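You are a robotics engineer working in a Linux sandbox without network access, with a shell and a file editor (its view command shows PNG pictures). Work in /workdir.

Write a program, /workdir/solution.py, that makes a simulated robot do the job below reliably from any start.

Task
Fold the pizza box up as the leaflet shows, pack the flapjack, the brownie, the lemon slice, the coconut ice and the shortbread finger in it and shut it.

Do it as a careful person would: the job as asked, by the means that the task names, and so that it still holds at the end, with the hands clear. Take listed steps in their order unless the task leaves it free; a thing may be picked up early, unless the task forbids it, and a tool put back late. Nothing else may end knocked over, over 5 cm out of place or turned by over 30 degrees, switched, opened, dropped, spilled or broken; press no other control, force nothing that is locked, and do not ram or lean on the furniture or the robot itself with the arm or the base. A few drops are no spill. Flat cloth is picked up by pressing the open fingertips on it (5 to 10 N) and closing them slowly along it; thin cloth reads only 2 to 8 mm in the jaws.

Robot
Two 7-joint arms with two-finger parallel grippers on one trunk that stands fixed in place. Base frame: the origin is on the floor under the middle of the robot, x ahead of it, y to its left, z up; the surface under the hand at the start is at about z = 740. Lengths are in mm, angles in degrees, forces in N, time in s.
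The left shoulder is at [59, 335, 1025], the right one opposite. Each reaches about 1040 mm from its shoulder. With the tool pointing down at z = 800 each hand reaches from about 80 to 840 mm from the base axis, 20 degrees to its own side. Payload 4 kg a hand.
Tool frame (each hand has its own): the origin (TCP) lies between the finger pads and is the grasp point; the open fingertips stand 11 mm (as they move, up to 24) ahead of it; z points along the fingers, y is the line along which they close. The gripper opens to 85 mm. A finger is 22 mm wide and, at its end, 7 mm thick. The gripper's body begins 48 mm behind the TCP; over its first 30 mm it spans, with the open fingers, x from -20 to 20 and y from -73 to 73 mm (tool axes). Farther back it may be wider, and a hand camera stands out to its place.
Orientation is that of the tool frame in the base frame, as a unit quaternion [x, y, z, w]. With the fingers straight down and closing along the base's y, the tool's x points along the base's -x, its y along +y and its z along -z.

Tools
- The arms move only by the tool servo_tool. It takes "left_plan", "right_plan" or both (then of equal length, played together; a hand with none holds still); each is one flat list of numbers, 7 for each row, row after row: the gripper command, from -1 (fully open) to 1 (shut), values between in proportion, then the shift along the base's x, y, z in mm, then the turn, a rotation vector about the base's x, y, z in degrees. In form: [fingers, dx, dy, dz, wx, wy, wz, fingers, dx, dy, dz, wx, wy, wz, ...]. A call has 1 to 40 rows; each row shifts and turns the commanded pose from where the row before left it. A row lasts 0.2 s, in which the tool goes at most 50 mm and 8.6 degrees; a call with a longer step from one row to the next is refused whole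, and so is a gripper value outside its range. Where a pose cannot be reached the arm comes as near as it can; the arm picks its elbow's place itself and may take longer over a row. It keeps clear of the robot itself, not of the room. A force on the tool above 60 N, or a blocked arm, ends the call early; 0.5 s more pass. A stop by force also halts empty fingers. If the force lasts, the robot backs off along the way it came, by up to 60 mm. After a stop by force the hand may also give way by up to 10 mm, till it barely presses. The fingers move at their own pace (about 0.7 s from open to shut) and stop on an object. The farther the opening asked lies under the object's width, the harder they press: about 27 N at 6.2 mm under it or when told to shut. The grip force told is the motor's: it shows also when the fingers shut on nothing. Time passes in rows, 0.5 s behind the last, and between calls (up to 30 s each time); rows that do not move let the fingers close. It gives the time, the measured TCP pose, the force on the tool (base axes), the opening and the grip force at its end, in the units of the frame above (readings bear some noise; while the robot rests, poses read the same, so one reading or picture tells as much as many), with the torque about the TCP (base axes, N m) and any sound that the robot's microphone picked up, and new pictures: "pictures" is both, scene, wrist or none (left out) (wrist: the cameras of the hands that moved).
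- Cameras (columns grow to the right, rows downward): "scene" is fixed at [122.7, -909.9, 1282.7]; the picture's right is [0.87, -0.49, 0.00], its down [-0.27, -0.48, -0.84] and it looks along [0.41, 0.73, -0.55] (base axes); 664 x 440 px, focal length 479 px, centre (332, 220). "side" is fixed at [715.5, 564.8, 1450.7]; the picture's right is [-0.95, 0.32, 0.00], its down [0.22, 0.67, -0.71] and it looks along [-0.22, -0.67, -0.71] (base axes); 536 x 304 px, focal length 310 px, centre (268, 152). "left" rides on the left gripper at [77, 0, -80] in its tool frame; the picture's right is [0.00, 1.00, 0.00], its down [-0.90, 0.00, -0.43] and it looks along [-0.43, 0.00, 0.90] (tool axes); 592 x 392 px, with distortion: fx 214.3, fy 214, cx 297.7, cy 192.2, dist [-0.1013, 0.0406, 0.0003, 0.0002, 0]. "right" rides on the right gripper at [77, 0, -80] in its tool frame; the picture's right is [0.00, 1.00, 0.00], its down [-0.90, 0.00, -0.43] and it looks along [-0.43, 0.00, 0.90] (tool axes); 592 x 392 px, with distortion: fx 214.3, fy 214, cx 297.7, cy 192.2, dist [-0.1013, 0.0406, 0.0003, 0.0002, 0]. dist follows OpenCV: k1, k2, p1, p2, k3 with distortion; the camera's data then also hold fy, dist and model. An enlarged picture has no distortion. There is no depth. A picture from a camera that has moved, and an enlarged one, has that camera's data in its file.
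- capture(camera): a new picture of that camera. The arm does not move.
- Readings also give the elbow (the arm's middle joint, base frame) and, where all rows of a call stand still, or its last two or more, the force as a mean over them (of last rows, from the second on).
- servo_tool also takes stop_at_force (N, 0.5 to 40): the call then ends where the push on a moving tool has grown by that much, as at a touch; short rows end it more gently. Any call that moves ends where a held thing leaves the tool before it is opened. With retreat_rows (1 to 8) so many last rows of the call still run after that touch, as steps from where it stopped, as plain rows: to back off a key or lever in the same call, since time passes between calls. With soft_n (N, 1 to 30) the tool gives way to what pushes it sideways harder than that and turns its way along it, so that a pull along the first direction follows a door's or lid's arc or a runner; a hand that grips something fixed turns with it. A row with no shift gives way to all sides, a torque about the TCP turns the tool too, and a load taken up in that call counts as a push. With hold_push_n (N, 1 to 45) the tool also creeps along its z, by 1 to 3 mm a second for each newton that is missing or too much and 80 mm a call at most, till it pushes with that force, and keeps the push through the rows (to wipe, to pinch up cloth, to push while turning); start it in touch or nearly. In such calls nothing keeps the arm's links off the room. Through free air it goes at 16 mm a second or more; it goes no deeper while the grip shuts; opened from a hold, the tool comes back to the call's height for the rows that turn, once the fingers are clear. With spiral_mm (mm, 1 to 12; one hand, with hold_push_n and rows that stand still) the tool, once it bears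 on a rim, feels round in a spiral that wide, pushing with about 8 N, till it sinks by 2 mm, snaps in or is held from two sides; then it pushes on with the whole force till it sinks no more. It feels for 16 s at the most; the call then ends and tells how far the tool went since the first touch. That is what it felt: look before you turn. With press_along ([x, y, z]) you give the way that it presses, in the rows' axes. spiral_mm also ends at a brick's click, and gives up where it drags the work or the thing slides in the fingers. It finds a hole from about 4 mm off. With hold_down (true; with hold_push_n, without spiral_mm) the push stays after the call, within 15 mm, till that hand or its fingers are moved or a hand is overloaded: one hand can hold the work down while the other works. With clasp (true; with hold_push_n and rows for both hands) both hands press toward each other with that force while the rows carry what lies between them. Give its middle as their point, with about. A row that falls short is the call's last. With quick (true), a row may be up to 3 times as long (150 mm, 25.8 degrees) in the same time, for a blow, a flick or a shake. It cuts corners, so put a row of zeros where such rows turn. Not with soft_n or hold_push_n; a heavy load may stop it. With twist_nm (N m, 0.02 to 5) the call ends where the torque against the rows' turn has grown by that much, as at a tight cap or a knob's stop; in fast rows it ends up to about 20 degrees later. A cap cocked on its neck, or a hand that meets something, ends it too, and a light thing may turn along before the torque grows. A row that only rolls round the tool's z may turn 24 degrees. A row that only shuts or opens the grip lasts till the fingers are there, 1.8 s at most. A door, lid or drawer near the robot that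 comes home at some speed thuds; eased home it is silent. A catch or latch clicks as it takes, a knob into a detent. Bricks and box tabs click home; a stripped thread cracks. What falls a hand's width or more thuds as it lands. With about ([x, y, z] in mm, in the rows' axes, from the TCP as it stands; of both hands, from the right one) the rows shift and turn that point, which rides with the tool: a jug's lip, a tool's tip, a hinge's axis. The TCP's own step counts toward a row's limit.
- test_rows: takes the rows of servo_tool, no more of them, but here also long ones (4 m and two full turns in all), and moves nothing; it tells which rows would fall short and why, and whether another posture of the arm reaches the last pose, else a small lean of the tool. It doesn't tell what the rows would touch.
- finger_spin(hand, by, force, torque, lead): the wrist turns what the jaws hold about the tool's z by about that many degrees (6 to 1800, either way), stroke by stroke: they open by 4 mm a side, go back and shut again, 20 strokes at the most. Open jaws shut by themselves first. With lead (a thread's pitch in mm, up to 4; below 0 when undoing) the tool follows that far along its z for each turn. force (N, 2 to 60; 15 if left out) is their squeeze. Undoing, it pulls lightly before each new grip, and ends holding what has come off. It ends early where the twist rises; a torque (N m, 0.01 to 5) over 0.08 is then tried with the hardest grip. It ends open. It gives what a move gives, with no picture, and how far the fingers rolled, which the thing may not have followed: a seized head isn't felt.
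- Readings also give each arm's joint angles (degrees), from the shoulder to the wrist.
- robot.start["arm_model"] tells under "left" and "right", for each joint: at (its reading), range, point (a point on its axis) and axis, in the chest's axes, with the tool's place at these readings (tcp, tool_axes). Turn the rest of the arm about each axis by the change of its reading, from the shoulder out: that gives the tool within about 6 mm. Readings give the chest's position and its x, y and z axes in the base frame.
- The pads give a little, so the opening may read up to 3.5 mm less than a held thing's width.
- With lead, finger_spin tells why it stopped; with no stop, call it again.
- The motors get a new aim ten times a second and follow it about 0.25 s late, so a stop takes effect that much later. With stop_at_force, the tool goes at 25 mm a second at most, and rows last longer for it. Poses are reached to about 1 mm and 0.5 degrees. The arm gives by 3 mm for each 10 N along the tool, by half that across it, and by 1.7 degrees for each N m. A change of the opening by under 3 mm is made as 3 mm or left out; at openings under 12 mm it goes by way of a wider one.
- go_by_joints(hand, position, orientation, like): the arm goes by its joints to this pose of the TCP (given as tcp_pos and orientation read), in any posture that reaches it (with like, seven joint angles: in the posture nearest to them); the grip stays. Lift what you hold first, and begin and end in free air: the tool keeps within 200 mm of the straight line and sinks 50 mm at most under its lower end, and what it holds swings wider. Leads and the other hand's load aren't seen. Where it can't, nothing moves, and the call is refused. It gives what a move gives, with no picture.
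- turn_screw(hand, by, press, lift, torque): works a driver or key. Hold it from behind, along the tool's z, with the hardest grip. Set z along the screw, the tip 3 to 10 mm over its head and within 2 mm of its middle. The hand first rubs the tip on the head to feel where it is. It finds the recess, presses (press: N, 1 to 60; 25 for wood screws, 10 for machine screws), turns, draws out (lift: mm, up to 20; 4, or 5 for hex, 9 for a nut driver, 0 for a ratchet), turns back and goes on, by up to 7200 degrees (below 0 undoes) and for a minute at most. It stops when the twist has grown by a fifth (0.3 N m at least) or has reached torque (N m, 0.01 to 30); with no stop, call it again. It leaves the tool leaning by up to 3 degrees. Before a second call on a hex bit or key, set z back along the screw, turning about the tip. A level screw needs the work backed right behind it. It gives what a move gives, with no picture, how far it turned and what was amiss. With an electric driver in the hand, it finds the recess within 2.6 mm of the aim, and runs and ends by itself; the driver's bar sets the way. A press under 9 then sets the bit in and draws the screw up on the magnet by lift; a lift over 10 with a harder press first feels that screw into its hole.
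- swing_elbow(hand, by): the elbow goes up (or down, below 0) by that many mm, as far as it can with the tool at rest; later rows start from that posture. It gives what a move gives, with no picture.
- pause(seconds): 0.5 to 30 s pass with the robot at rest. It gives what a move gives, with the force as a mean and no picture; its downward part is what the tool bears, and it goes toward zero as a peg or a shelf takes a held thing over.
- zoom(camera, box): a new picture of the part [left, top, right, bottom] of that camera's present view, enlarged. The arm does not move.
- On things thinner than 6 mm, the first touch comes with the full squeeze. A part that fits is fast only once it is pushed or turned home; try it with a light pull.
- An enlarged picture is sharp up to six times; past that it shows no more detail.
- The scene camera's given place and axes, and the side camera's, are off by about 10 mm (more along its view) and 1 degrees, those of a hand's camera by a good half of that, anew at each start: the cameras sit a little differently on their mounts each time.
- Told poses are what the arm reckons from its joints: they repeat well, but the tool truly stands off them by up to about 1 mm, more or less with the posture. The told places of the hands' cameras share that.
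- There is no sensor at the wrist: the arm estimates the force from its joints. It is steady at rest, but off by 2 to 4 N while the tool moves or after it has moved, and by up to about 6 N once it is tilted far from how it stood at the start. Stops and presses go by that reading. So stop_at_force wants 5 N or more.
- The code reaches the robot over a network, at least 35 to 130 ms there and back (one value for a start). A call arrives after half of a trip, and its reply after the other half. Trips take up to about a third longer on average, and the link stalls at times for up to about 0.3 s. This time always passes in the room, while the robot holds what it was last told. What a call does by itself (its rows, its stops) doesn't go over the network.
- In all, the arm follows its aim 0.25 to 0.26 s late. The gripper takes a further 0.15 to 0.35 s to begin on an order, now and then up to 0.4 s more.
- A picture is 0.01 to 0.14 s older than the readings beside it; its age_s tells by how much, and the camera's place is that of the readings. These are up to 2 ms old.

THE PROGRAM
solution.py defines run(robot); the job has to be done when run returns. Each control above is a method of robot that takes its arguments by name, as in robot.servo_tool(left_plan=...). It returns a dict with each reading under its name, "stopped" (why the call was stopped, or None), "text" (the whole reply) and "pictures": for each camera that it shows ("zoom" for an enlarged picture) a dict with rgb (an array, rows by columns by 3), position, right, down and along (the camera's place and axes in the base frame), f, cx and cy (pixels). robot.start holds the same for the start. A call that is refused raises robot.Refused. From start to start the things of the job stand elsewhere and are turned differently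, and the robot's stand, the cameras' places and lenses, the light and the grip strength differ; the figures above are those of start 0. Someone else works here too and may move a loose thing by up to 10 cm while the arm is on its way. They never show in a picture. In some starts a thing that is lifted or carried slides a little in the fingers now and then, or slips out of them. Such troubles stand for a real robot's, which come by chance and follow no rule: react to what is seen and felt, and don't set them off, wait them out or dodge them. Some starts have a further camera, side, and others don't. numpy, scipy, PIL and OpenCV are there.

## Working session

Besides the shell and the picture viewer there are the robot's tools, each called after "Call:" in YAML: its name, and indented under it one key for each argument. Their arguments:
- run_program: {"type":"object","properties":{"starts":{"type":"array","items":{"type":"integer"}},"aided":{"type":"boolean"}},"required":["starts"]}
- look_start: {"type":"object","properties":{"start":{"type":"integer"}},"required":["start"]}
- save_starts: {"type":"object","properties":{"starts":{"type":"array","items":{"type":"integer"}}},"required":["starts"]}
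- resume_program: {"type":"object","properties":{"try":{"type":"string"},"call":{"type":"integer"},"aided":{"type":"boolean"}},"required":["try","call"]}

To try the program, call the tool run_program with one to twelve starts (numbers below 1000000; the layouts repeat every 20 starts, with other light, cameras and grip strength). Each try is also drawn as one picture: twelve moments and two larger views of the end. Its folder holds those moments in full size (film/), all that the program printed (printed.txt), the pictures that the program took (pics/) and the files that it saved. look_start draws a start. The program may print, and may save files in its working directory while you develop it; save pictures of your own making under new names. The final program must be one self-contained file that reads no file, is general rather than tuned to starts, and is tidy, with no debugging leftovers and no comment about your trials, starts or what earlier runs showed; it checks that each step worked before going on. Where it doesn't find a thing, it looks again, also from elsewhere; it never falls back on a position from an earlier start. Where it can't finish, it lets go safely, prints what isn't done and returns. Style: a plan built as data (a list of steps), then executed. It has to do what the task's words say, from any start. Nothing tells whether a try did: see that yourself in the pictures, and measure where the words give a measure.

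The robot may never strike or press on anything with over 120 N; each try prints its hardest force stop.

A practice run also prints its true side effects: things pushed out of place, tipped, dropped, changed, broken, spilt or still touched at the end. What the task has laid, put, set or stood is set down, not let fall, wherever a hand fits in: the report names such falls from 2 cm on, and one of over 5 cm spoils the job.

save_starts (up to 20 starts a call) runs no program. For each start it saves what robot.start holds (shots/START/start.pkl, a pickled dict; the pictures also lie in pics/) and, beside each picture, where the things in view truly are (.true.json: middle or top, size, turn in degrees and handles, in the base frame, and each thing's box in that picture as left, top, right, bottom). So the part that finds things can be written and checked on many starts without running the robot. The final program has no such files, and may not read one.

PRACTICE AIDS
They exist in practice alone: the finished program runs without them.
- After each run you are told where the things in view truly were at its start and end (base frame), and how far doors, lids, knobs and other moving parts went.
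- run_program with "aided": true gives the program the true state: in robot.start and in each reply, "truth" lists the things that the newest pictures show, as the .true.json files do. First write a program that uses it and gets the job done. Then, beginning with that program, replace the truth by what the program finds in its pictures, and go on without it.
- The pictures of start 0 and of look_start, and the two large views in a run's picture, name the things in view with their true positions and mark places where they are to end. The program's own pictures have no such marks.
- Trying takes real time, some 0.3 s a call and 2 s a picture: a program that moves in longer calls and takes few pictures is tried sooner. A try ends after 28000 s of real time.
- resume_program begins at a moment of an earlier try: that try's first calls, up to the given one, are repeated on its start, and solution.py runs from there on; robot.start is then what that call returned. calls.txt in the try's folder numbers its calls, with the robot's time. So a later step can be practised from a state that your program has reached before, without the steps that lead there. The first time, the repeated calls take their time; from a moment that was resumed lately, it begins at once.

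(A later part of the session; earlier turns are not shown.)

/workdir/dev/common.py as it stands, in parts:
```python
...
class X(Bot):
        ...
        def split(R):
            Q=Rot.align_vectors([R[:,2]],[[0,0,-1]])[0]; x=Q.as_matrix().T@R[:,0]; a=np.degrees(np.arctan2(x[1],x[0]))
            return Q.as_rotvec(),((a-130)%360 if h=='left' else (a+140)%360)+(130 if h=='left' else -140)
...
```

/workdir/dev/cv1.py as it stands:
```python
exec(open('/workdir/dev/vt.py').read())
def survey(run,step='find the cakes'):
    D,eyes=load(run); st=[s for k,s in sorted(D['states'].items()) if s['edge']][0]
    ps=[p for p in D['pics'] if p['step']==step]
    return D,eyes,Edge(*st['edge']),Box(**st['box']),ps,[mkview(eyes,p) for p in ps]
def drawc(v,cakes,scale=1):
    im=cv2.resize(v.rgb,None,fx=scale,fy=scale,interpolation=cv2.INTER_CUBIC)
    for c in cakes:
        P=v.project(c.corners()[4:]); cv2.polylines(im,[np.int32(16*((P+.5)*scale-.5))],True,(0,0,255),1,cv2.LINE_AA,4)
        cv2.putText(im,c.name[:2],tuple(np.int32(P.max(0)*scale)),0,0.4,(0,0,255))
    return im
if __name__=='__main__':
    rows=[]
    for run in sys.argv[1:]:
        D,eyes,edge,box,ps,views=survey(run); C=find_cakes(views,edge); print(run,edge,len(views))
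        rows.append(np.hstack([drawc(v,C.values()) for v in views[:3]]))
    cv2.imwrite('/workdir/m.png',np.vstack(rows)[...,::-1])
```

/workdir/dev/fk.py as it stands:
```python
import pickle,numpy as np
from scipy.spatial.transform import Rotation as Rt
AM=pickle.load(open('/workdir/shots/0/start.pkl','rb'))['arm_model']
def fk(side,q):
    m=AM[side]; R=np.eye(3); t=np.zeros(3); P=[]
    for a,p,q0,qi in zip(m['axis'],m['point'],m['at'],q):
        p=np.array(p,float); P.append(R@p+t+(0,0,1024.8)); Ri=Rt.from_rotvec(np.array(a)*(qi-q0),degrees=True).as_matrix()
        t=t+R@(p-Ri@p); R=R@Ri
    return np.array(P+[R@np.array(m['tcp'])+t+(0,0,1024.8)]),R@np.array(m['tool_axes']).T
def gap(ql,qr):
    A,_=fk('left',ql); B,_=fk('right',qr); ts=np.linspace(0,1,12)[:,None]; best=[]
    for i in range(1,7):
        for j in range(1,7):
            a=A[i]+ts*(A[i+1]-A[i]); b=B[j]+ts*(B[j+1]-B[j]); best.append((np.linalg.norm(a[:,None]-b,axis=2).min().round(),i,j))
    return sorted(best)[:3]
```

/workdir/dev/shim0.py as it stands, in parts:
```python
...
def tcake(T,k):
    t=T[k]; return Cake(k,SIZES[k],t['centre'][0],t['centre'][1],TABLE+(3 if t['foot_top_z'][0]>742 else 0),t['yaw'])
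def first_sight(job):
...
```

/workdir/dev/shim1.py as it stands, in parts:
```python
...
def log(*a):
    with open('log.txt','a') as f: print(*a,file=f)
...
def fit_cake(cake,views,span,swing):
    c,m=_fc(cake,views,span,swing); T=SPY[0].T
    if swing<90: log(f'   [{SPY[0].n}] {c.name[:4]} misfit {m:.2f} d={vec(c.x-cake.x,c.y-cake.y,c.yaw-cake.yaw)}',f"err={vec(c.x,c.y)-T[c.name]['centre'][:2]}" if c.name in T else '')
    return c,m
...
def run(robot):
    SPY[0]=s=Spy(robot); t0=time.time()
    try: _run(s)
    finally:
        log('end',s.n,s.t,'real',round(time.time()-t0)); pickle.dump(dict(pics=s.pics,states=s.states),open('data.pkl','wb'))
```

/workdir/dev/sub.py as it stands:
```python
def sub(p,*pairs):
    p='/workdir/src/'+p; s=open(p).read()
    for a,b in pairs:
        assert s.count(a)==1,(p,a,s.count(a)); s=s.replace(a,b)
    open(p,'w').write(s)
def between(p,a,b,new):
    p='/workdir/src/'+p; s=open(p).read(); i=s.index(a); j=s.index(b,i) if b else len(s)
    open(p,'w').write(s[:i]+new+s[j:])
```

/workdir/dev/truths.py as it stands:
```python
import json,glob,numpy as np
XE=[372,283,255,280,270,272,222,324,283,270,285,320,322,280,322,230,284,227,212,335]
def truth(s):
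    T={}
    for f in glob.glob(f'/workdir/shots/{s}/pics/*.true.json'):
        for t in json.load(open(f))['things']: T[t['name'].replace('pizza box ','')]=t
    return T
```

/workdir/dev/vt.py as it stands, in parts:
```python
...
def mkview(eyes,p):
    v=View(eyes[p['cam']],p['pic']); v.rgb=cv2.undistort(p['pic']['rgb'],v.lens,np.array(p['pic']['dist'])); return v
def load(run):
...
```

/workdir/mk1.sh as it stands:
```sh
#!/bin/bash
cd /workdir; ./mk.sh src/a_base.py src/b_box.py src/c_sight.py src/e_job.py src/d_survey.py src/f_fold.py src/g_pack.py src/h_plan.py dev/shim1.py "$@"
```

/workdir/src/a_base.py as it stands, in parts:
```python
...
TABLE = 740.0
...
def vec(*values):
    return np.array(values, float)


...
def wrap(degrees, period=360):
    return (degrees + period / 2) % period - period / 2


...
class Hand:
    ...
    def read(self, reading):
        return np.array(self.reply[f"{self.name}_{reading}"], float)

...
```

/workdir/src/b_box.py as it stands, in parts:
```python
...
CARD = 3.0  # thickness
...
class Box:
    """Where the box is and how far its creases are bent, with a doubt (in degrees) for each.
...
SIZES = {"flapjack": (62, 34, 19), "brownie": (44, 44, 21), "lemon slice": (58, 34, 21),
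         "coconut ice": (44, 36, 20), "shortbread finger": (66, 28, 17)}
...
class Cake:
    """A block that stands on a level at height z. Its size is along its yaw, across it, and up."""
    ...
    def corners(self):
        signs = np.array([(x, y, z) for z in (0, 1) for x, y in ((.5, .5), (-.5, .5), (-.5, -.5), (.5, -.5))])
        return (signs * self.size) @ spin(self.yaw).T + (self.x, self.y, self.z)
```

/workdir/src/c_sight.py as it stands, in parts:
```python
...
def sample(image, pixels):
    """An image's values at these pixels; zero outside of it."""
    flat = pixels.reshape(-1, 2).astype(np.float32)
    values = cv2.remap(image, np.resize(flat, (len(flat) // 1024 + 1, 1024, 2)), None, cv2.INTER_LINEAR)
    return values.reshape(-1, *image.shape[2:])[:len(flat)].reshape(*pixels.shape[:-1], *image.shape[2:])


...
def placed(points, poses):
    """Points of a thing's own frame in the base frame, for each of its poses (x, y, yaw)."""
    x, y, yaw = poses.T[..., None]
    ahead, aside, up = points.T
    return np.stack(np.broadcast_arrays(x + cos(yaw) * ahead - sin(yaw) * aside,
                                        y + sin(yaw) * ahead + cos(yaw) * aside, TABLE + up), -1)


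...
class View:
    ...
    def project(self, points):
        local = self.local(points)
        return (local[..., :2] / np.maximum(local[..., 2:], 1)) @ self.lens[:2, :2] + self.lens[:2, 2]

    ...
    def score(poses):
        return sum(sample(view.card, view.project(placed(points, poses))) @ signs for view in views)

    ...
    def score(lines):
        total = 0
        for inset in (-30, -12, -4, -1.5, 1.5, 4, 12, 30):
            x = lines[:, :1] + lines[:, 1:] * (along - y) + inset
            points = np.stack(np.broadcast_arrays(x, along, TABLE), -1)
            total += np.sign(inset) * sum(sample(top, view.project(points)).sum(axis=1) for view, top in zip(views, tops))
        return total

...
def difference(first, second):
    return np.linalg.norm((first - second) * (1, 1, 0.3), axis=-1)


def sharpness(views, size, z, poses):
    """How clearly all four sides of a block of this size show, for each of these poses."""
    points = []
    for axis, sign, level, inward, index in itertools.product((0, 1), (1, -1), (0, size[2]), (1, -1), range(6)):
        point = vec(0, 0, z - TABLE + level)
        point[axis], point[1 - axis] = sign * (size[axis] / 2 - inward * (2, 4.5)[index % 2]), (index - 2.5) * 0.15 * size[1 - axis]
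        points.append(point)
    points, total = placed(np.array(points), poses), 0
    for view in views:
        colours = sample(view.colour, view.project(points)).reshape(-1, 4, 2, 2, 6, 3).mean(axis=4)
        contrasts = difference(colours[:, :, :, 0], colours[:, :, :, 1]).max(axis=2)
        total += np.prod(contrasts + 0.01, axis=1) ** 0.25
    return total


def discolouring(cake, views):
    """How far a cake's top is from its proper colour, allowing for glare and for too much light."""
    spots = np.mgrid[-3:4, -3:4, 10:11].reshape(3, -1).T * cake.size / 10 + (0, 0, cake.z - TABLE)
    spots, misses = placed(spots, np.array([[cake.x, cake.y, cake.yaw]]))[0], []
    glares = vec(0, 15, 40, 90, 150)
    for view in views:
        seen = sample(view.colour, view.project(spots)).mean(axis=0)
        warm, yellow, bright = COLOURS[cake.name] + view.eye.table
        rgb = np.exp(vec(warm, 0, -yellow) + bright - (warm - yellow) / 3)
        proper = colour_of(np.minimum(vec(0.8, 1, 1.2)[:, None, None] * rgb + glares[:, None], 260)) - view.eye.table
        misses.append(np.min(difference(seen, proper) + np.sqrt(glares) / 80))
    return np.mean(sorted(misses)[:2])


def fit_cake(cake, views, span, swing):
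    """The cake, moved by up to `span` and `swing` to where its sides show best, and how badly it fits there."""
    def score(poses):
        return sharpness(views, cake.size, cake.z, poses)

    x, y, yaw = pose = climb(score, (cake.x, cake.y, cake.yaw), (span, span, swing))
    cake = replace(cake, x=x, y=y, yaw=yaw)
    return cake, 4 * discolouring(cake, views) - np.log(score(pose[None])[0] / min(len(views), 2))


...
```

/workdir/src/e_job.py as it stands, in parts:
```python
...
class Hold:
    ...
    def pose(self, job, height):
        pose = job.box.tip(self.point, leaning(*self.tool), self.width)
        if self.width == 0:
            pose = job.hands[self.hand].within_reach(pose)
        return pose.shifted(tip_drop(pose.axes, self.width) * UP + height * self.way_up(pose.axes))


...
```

View /workdir/runs/067_start9/film.png

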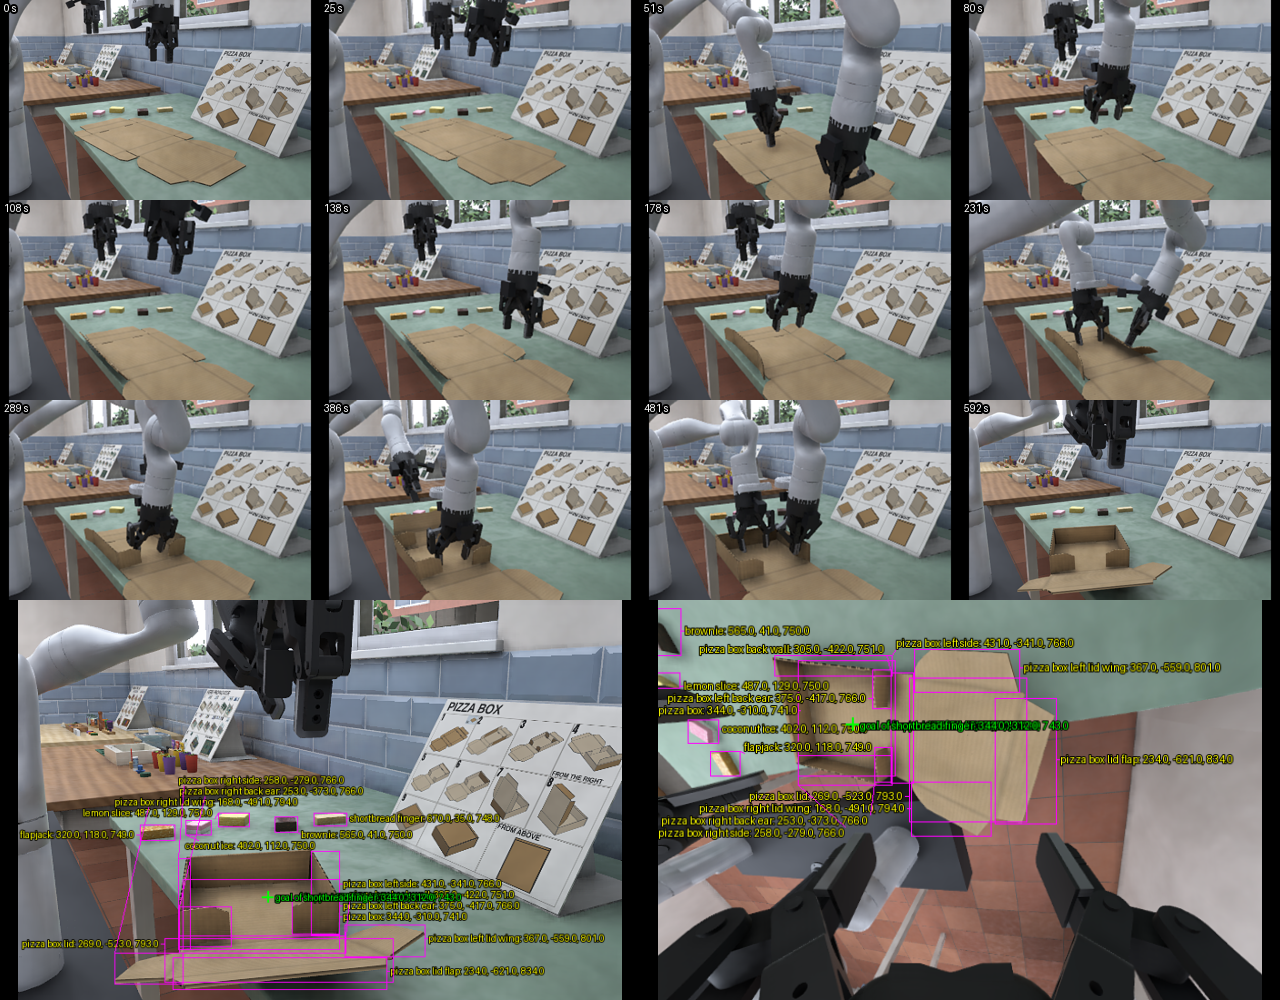

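```bash
cd /workdir && for d in runs/060_start* runs/067_start{5,7,9,10}; do echo $d $(awk '/^[a-z]/{s=substr($0,1,14)} /gap/{if(s!=p){printf "[%s %d/%d] ",s,$(NF-1),$NF; p=s}}' $d/log.txt); done | cut -c6-420; sed -n '1,/raise the back wall/p' runs/067_start9/log.txt | grep -v "gap\|pinch" | cut -c1-130 | head -50; cat dev/kin.py | head -90
```

```text
060_start1 [set the right -17/-32] [set the left s -39/-50] [fold the back -38/-37] [fold the front -31/-36] [roll the inner -8/-32] [press the back -9/-39] [fold the left -21/-37] [fold the right -20/-48] [fold the lid's -20/-26]
060_start2 [set the right -15/-35] [set the left s -37/-54] [fold the back -37/-41] [fold the front -30/-38] [roll the inner -7/-34] [press the back -7/-40] [fold the left -19/-38] [fold the right -19/-50] [fold the lid's -19/-27]
060_start3 [set the right -17/-33] [set the left s -37/-52] [fold the back -37/-38] [fold the front -30/-37] [roll the inner -6/-33] [press the back -6/-39] [fold the left -18/-35] [fold the right -18/-47] [fold the lid's -18/-25]
060_start4 [set the right -18/-33] [set the left s -39/-51] [fold the back -39/-38] [fold the front -31/-37] [roll the inner -27/-32] [press the back -9/-39] [fold the left -20/-36] [fold the right -21/-49] [fold the lid's -21/-26]
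067_start5 [set the right -16/-33] [set the left s -38/-51] [fold the back -38/-39] [fold the front -31/-37] [roll the inner -5/-32] [press the back -7/-38] [fold the left -20/-36] [fold the right -19/-47] [fold the lid's -20/-26]
067_start7 [set the right -16/-35] [set the left s -39/-49] [fold the back -39/-39] [fold the front -30/-36] [roll the inner -10/-33] [press the back -11/-37] [fold the left -25/-31] [fold the right -24/-45] [fold the lid's -24/-24]
067_start9 [set the right -15/-34] [set the left s -36/-51] [fold the back -36/-39] [fold the front -29/-37] [roll the inner -28/-32] [press the back -71/-39] [fold the left -75/-35]
067_start10 [set the right -16/-34] [set the left s -38/-53] [fold the back -37/-41] [fold the front -30/-38] [roll the inner -8/-34] [press the back -8/-41] [fold the left -20/-39] [fold the right -19/-51] [fold the lid's -19/-28]
find the blank @0
measure the cameras and the table's edge @4
   mounts [ 0.5  0.  -0.4  6.  -2.8 -2.2] [-0.2  0.4 -0.2  2.6  3.8  4.1] edge 270 -0.0108 box 422,-172/192.2 q=968/0.98 [0.7 0.5 
find the cakes @12
   [18] cakes br 566,40 m1.1 e1 co 402,112 m1.3 e1 fl 320,118 m1.5 e1 le 487,130 m1.2 e1 sh 277,76 m2.3 e396
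bring the blank to the edge @18
   [33] box 379,-286/183.1 d=[1. 4. 2.] q=564/0.99 
raise the right side @48
   [61] box 379,-289/181.1 d=[ 1. -0. -0.] q=232/0.99  RS=51(50)
break the far creases @61
   [84] box 383,-287/180.3 d=[ 4.  2. -1.] q=551/0.98  RS=49 LS=22 LW=18
set the right side upright @84
   [93] off left 10/0 [ 65.  49. -15.  95.  64.  30. -39.] [-9.   6.3 15.1]
   [97] box 384,-288/180.5 d=[ 1. -1.  0.] q=219/0.94  RS=86(86)
raise the left side @97
   [115] box 384,-289/180.2 d=[-0. -1. -0.] q=231/0.96  LS=49(48)
set the left side upright @115
   [118] off right 9/1 [-34.  64. -52.  85.  33.  77. 127.] [12.  -2.2  9.7]
   [122] box 383,-289/180.0 d=[-0. -0. -0.] q=267/0.96  LS=87(87) RF=-9(-11) LF=-14(-13) RB=-12 LB=-13(-13)
fold the back ears in @122
   [131] box 384,-290/180.2 d=[ 0. -1.  0.] q=267/0.94  RB=76(82) LB=82(81)
fold the front ears in @131
   [151] box 384,-290/180.3 d=[ 0. -0.  0.] q=234/1.00  RF=84(82) LF=83(84)
bring the front panels over the edge @151
   [171] box 328,-310/179.8 d=[ 7.  3. -1.] q=499/0.98 
   [186] box 325,-312/180.3 d=[ 4.  1. -0.] q=477/0.99 
raise the front wall @186
   [198] box 325,-313/180.5 d=[ 0. -1.  0.] q=227/0.99  FW=39(48) WT=29(27) IW=20
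roll the inner wall down and lock it @198
   [205] off left 6/1 [ 61.  46.   3.  92. -30.  27. -34.] [ 1.   0.6 10.2]
   [206] off left 8/1 [ 62.  46.   5.  91. -29.  28. -36.] [ 1.4 -0.6 11.2]
   [207] off left 7/1 [ 68.  50.  12.  82. -24.  40. -44.] [ 1.1  1.1 10.9]
   [218] box 324,-312/180.7 d=[-1.  1.  0.] q=228/1.00  RS=86(86) LS=87(88) RF=88(84) LF=88(85) FW=49(50) WT=69 IW=21(37)
   [236] heard: click, click
bring the lid's wing over the edge @239
press the back ears home @244
   [259] box 325,-314/180.9 d=[ 1. -1.  0.] q=232/1.00  RB=92(98) LB=92(96)
raise the back wall @259
"""offline kinematic dry run: python3 dev/kin.py [-v] starts"""
import sys,os,pickle,numpy as np
exec(open('/workdir/dev/truths.py').read()); exec(open('/workdir/dev/fk.py').read())
from scipy.spatial.transform import Rotation as Rot
LIM=np.array(AM['left']['range'])
def rod(a,d):
    a=np.asarray(a); t=np.radians(d); K=np.array([[0,-a[2],a[1]],[a[2],0,-a[0]],[-a[1],a[0],0]]); return np.eye(3)+np.sin(t)*K+(1-np.cos(t))*K@K
def fkj(side,q):
    m=AM[side]; R=np.eye(3); t=np.zeros(3); P=[];A=[]
    for a,p,q0,qi in zip(m['axis'],m['point'],m['at'],q):
        p=np.array(p,float); a=np.array(a)/np.linalg.norm(a); P.append(R@p+t); A.append(R@a); Ri=rod(a,qi-q0); t=t+R@(p-Ri@p); R=R@Ri
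    tcp=R@np.array(m['tcp'])+t; A=np.array(A); J=np.vstack([np.cross(A,tcp-np.array(P)).T/300,A.T])
    return np.array(P+[tcp])+(0,0,1024.8),R@np.array(m['tool_axes']).T,J
def ik(side,q,p,R,like=None,n=6):
    q=np.array(q,float)
    for i in range(n):
        P,Rn,J=fkj(side,q); e=np.r_[(p-P[-1])/300,Rot.from_matrix(R@Rn.T).as_rotvec()]
        if np.linalg.norm(e)<2e-3 and like is None: break
        Ji=J.T@np.linalg.inv(J@J.T+1e-3*np.eye(6)); d=np.degrees(Ji@e)
        if like is not None and i<n-5: d+=0.5*(np.eye(7)-Ji@J)@(like-q)
        q=q+d*min(1,10/np.abs(d).max()); q[3]=max(q[3],2)
    P,Rn,J=fkj(side,q); return q,P,np.linalg.norm(p-P[-1])
TS=np.linspace(0,1,7)[:,None]
def pts(P): return np.vstack([P[i]+TS*(P[j]-P[i]) for i,j in((1,3),(3,5),(5,6))]+[P[6]+TS*0.5*(P[7]-P[6])])
class Fake:
    class Refused(Exception): pass
    def __init__(s,n):
        s.start=pickle.load(open(f'/workdir/shots/{n}/start.pkl','rb')); s.st={k:v for k,v in s.start.items() if k!='truth'}; s.st['pictures']={'left':0,'right':0}; s.st['text']='click, click'; s.st['left_grasp_force']=2
        s.q={h:np.array(s.st[h+'_joint angles'],float) for h in('left','right')}; s.P={h:fkj(h,s.q[h])[0] for h in s.q}; s.rec=[]; s.step=''
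    def note(s,h,p,R,like=None):
        s.q[h],s.P[h],e=ik(h,s.q[h] if like is None else like,p,R,like,6 if like is None else 60); s.st[h+'_joint angles']=s.q[h]; s.st[h+'_tcp_pos']=p; s.st[h+'_orientation']=Rot.from_matrix(R).as_quat(); return e
    def servo_tool(s,**kw):
        plans={h:np.reshape(kw[h+'_plan'],(-1,7)) for h in s.q if h+'_plan' in kw}; n=len(next(iter(plans.values())))
        for i in range(n):
            es={}
            for h,rows in plans.items():
                r=rows[i]; assert np.linalg.norm(r[1:4])<=50 and np.linalg.norm(r[4:])<=8.6
                if np.abs(r[1:]).max()>0: es[h]=s.note(h,np.array(s.st[h+'_tcp_pos'],float)+r[1:4],(Rot.from_rotvec(r[4:],degrees=True)*Rot.from_quat(s.st[h+'_orientation'])).as_matrix())
            if es: s.rec.append((s.step,np.linalg.norm(pts(s.P['left'])[:,None]-pts(s.P['right']),axis=2).min(),dict(es),{h:s.q[h].copy() for h in es}))
        s.st['time_s']+=0.5+0.2*n; return dict(s.st)
    def go_by_joints(s,hand,position,orientation,like): s.note(hand,np.array(position),Rot.from_quat(orientation).as_matrix(),np.array(like)); return dict(s.st)
    def capture(s,**kw): return dict(s.st)
    def pause(s,seconds): s.st['time_s']+=seconds; return dict(s.st)
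def program(patch=''):
    G={'__name__':'sol'}; sys.modules['sol']=type(sys)('sol')
    exec(''.join(open(f'/workdir/src/{n}.py').read() for n in ('a_base','b_box','c_sight','e_job','d_survey','f_fold','g_pack','h_plan'))+patch,G); return G
def stub(G,n):
    T=truth(n); t=T['pizza box']
    G['locate_box']=lambda b,v:True; G['Eye'].view=lambda e:None; G['spot_cake']=lambda j,n:True
    def search(b,*a): b.x,b.y,b.yaw=*t['centre'][:2],t['yaw']%360
    G['search_box']=search; G['fit_box']=lambda *a:(999,1); G['locate_edge']=lambda v,y:G['Edge'](XE[n],0)
    G['find_cakes']=lambda v,e:{k:G['Cake'](k,z,*T[k]['centre'][:2],740,T[k]['yaw']) for k,z in G['SIZES'].items()}
def report(F,verbose=False):
    by={}
    for r in F.rec: by.setdefault(r[0],[]).append(r)
    for step,R in by.items():
        g=min(r[1] for r in R); out=[f'gap {g:.0f}'] if g<160 or verbose else []
        for h in F.q:
            Q=np.array([r[3][h] for r in R if h in r[3]])
            if not len(Q): continue
            e=max(r[2][h] for r in R if h in r[2]); m=np.minimum(Q-LIM[:,0],LIM[:,1]-Q).min(0)
            if e>3: out.append(f'{h} short {e:.0f}')
            out+=[f'{h[0]}j{j+1} {m[j]:.0f}' for j in range(7) if m[j]<(20 if verbose else 8)]
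            if verbose: out.append(f'{h[0]}j3 {Q[0,2]:.0f}>{Q[-1,2]:.0f}')
        if out: print('  ',step[:30],'|',', '.join(out))
def dry(n,verbose=False,patch=''):
    G=program(patch); stub(G,n); F=Fake(n); job=G['Job'](F)
    for step in G['PLAN']:
        F.step=step.name
        try: G['perform'](job,G['replace'](step,angles={k:(-99,999) for k in step.angles}))
        except G['Failed'] as t: print('  FAILED',step.name,t); break
    print('==',n,XE[n],f"t={F.st['time_s']:.0f}"); report(F,verbose)
if __name__=='__main__':
    for n in sys.argv[1:]:
        if n!='-v': dry(int(n),'-v' in sys.argv)
```

```bash
cd /workdir && grep -n "XE" dev/truths.py | head -3; grep -h "mounts" runs/04[23]*/log.txt runs/06[07]*/log.txt | sed 's/.*edge/edge/' | cut -c1-60; sed -n '/bring the blank/,/break the far/p' runs/043_start18/log.txt | cut -c1-150; python - <<'E'
import pickle
for n in (6,18,9,12):
    s=pickle.load(open(f'/workdir/shots/{n}/start.pkl','rb')); print(n,s['chest position'],s['chest axes'][0])
E
python dev/kin.py -v 9 | cut -c1-170
```

```text
2:XE=[372,283,255,280,270,272,222,324,283,270,285,320,322,280,322,230,284,227,212,335]
edge 371 -0.0033 box 543,-259/143.5 q=886/0.98 [0.1 0.4 0.4]
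edge 218 -0.0108 box 402,-224/177.8 q=1006/0.99 [-0.6  1.3  
edge 371 -0.0033 box 543,-259/143.5 q=888/0.98 [0.1 0.4 0.4]
edge 218 -0.0108 box 402,-224/177.8 q=1002/0.99 [-0.8  1.4  
edge 275 0.0108 box 454,-235/164.7 q=948/0.98 [-0.2  0.5 -0.
edge 272 -0.0005 box 432,-160/163.8 q=921/0.98 [0.3 0.5 0.2]
edge 271 -0.0047 box 534,-235/166.5 q=983/0.99 [-0.1  0.8  0
edge 271 -0.0042 box 472,-355/193.5 q=1001/0.99 [0.  1.  0.2
edge 272 0.0033 box 458,-170/152.5 q=919/0.97 [ 0.2 -0.3 -0.
edge 273 0.0033 box 439,-239/153.8 q=891/0.97 [ 0.3  0.2 -0.
edge 218 -0.0108 box 360,-160/196.4 q=905/0.97 [-0.   0.5  0
edge 321 0.0169 box 446,-195/169.8 q=866/0.97 [ 0.2 -0.1  0.
edge 271 -0.0033 box 421,-182/195.8 q=958/0.98 [-0.2  0.   0
edge 270 -0.0108 box 422,-172/192.2 q=968/0.98 [0.7 0.5 0.2]
bring the blank to the edge @18
   [33] box 342,-288/179.5 d=[ 5.  2. -1.] q=564/0.99 
raise the right side @48
   [61] box 345,-291/179.1 d=[ 6. -2. -1.] q=203/0.99  RS=41(44)
break the far creases @61
6 [-0.1, -0.0, 1024.7] [1.0, 0.0, 0.0]
18 [-0.2, 0.0, 1024.7] [1.0, 0.0, 0.0]
9 [-0.1, 0.2, 1024.8] [1.0, 0.0, 0.0]
12 [0.0, 0.1, 1024.7] [1.0, 0.0004, 0.0]
== 9 270 t=585
   measure the cameras and the ta | gap 337, lj3 -44>-25, rj3 -47>-29
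   find the cakes | gap 350, lj3 -24>-24
   bring the blank to the edge | gap 311, lj3 -24>-26, rj3 -28>-28
   raise the right side | gap 183, lj3 -27>-26, rj4 19, rj3 -30>-35
   break the far creases | gap 208, lj3 -28>-27, rj4 20, rj3 -39>-31
   set the right side upright | gap 180, lj3 -28>-27, rj4 19, rj3 -33>-37
   raise the left side | gap 197, lj3 -28>-38, rj4 20, rj3 -40>-32
   set the left side upright | gap 168, rj6 20, rj3 -33>-33
   fold the back ears in | gap 173, rj4 7, rj3 -35>-40
   fold the front ears in | gap 166, lj3 -39>-27, rj4 19, rj3 -42>-42
   bring the front panels over th | gap 268, lj3 -25>-26, rj4 20, rj3 -46>-42
   raise the front wall | gap 203, lj4 15, lj3 -27>-20, rj4 11, rj3 -44>-39
   roll the inner wall down and l | gap 158, lj4 18, lj3 -23>15
   bring the lid's wing over the  | gap 274, rj4 12, rj3 -44>-42
   press the back ears home | gap 169, lj3 13>-7, rj4 7, rj3 -44>-49
   raise the back wall | gap 252, rj4 18, rj3 -47>-49
   fold the left wing | gap 147, lj3 -7>-16, rj6 7, rj3 -47>-45
   fold the right wing | gap 199, rj3 -48>-44
   raise the lid's flap | gap 243, rj3 -43>-45
   fold the lid's flap over | gap 207, rj3 -43>-45
   slide the box back onto the ta | gap 237, lj3 -17>13, rj3 -47>-53
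   pack the flapjack | gap 227, lj3 11>-3
   pack the brownie | gap 210, lj3 -5>-2
   pack the lemon slice | gap 246, lj3 -0>3
   pack the coconut ice | gap 281, lj3 4>3
   pack the shortbread finger | gap 208, lj3 5>40
   bring the box between the hand | gap 199, lj3 41>30, rj3 -53>-54
   shut the lid | gap 196, lj3 28>28, rj3 -53>-37
```

```bash
cd /workdir
cat > dev/cv2_.py <<'E'
import glob,re,os
exec(open('/workdir/dev/cv1.py').read().split("if __name__")[0])
def spots():
    out=[]
    for d in sorted(glob.glob('/workdir/runs/0*/')):
        run=d.split('/')[-2]
        if not (run[:3] in ('043','058','060','067') or int(run[:3])>=68) or not os.path.exists(d+'data.pkl'): continue
        L=re.findall(r'\[(\d+)\] (\w{4}) misfit',open(d+'log.txt').read())
        if not L: continue
        D,eyes=load(run); P={p['n']:p for p in D['pics']}
        for n,k in L:
            p=P.get(int(n)); name=next(s for s in SIZES if s.startswith(k))
            if not p or name not in p['truth']: continue
            t=p['truth'][name]; z=TABLE+CARD*(t['foot_top_z'][0]>741.5)
            out.append((run,int(n),Cake(name,SIZES[name],*t['centre'][:2],z,t['yaw']),mkview(eyes,p),Box(**p['box'])))
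    return out
def bench(S,show=0):
    rng=np.random.default_rng(0); R={}; bad=[]
    for run,n,t,v,box in S:
        c,m=fit_cake(replace(t,x=t.x+rng.uniform(-5,5),y=t.y+rng.uniform(-5,5),yaw=t.yaw+rng.uniform(-6,6)),[v],20,20)
        e=np.hypot(c.x-t.x,c.y-t.y); R.setdefault((t.name[:4],t.z>741),[]).append((e,abs(wrap(c.yaw-t.yaw)),m,discolouring(c,[v]))); bad.append((e,run,n,c,t,v))
    for k in sorted(R):
        A=np.array(R[k]); print(k,len(A),'err',*[f'{np.mean(A[:,i]):.2f}/{np.max(A[:,i]):.2f}' for i in range(4)])
    ims=[]
    for e,run,n,c,t,v in sorted(bad,key=lambda b:-b[0])[:show]:
        im=drawc(v,[c],2); P=v.project(t.corners())
        for ring in (P[:4],P[4:]): cv2.polylines(im,[np.int32(16*((ring+.5)*2-.5))],True,(0,255,0),1,cv2.LINE_AA,4)
        x,y=np.int32(2*P.mean(0)); im=np.pad(im,((200,200),(200,200),(0,0)))[y+50:y+350,x+50:x+350].copy(); cv2.putText(im,f'{run} {n} e{e:.0f}',(2,12),0,0.45,(255,255,255)); ims.append(im)
    if show: cv2.imwrite('/workdir/m.png',np.vstack([np.hstack(ims[i:i+4]) for i in range(0,show,4)])[...,::-1])
if __name__=='__main__': bench(spots(),8)
E
python dev/cv2_.py
```

```text
('brow', False) 10 err 1.47/3.08 0.96/1.86 1.23/1.54 0.15/0.28
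('brow', True) 16 err 3.91/9.04 2.31/5.66 1.98/2.31 0.18/0.28
('coco', False) 10 err 0.93/2.27 0.89/1.67 1.00/1.22 0.04/0.07
('coco', True) 10 err 1.31/2.18 0.71/1.55 0.92/0.97 0.04/0.07
('flap', False) 12 err 0.93/1.69 1.22/2.12 0.84/0.92 0.05/0.09
('flap', True) 11 err 1.27/2.08 1.43/1.99 1.43/1.53 0.06/0.10
('lemo', False) 14 err 1.68/2.89 0.63/2.01 1.41/1.54 0.10/0.16
('lemo', True) 10 err 1.27/2.77 0.56/1.41 1.48/1.63 0.10/0.16
('shor', False) 12 err 0.99/2.04 0.40/0.94 1.47/1.68 0.04/0.06
('shor', True) 12 err 1.08/1.58 0.88/2.18 1.31/1.44 0.04/0.07
```

View /workdir/m.png

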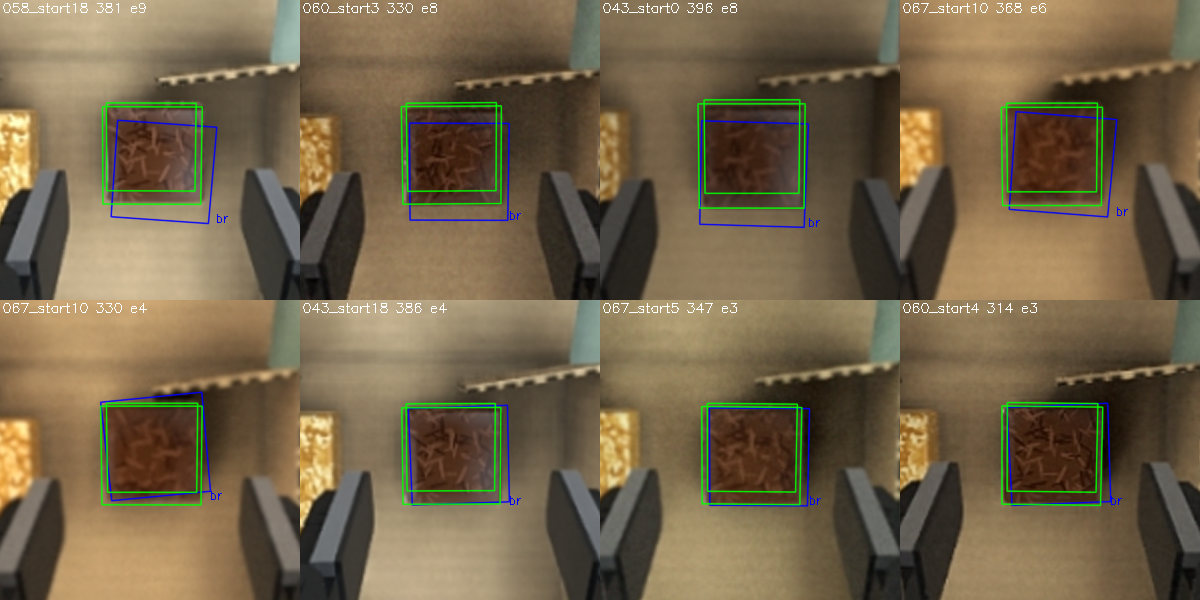

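```bash
cd /workdir && python - <<'E'
import sys; sys.path.insert(0,'dev')
from sub import *
between('c_sight.py','def sharpness(','def discolouring','''def sharpness(views, size, z, poses):
    """How clearly all four sides of a block of this size show, for each of these poses."""
    points = []
    for axis, sign, level, inward, index in itertools.product((0, 1), (1, -1), (0, size[2]), (1, -1), range(6)):
        point = vec(0, 0, z - TABLE + level)
        point[axis] = sign * (size[axis] / 2 - inward * (2, 4.5)[index % 2])
        point[1 - axis] = (index - 2.5) * 0.15 * size[1 - axis]
        points.append(point)
    points, totals = placed(np.array(points), poses), []
    sides = points.reshape(len(poses), 4, -1, 3).mean(axis=2)
    outwards = sides - sides.mean(axis=1, keepdims=True)
    for view in views:
        colours = sample(view.colour, view.project(points)).reshape(-1, 4, 2, 2, 6, 3).mean(axis=4)
        foot, top = np.moveaxis(difference(colours[:, :, :, 0], colours[:, :, :, 1]), -1, 0)
        facing = np.sum(outwards * (view.position - sides), axis=-1) > 0
        totals.append(np.prod(np.maximum(foot * facing, top) + 0.01, axis=1) ** 0.25)
    return np.mean(totals, axis=0)


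''')
sub('c_sight.py',("np.log(score(pose[None])[0] / min(len(views), 2))","np.log(score(pose[None])[0])"))
E
python dev/cv2_.py
```

```text
('brow', False) 10 err 1.16/2.14 0.84/2.11 1.26/1.59 0.15/0.29
('brow', True) 16 err 2.03/4.41 2.12/5.14 2.12/2.38 0.19/0.29
('coco', False) 10 err 0.93/2.27 0.89/1.67 1.00/1.22 0.04/0.07
('coco', True) 10 err 1.31/2.18 0.71/1.55 0.92/0.97 0.04/0.07
('flap', False) 12 err 0.93/1.69 1.22/2.12 0.84/0.92 0.05/0.09
('flap', True) 11 err 1.29/2.08 1.40/1.99 1.43/1.60 0.06/0.10
('lemo', False) 14 err 1.69/2.89 0.65/2.01 1.41/1.54 0.10/0.16
('lemo', True) 10 err 1.29/2.77 0.56/1.41 1.49/1.63 0.10/0.16
('shor', False) 12 err 0.94/2.04 0.40/0.94 1.48/1.68 0.04/0.06
('shor', True) 12 err 0.95/1.58 0.69/2.18 1.32/1.50 0.04/0.07
```

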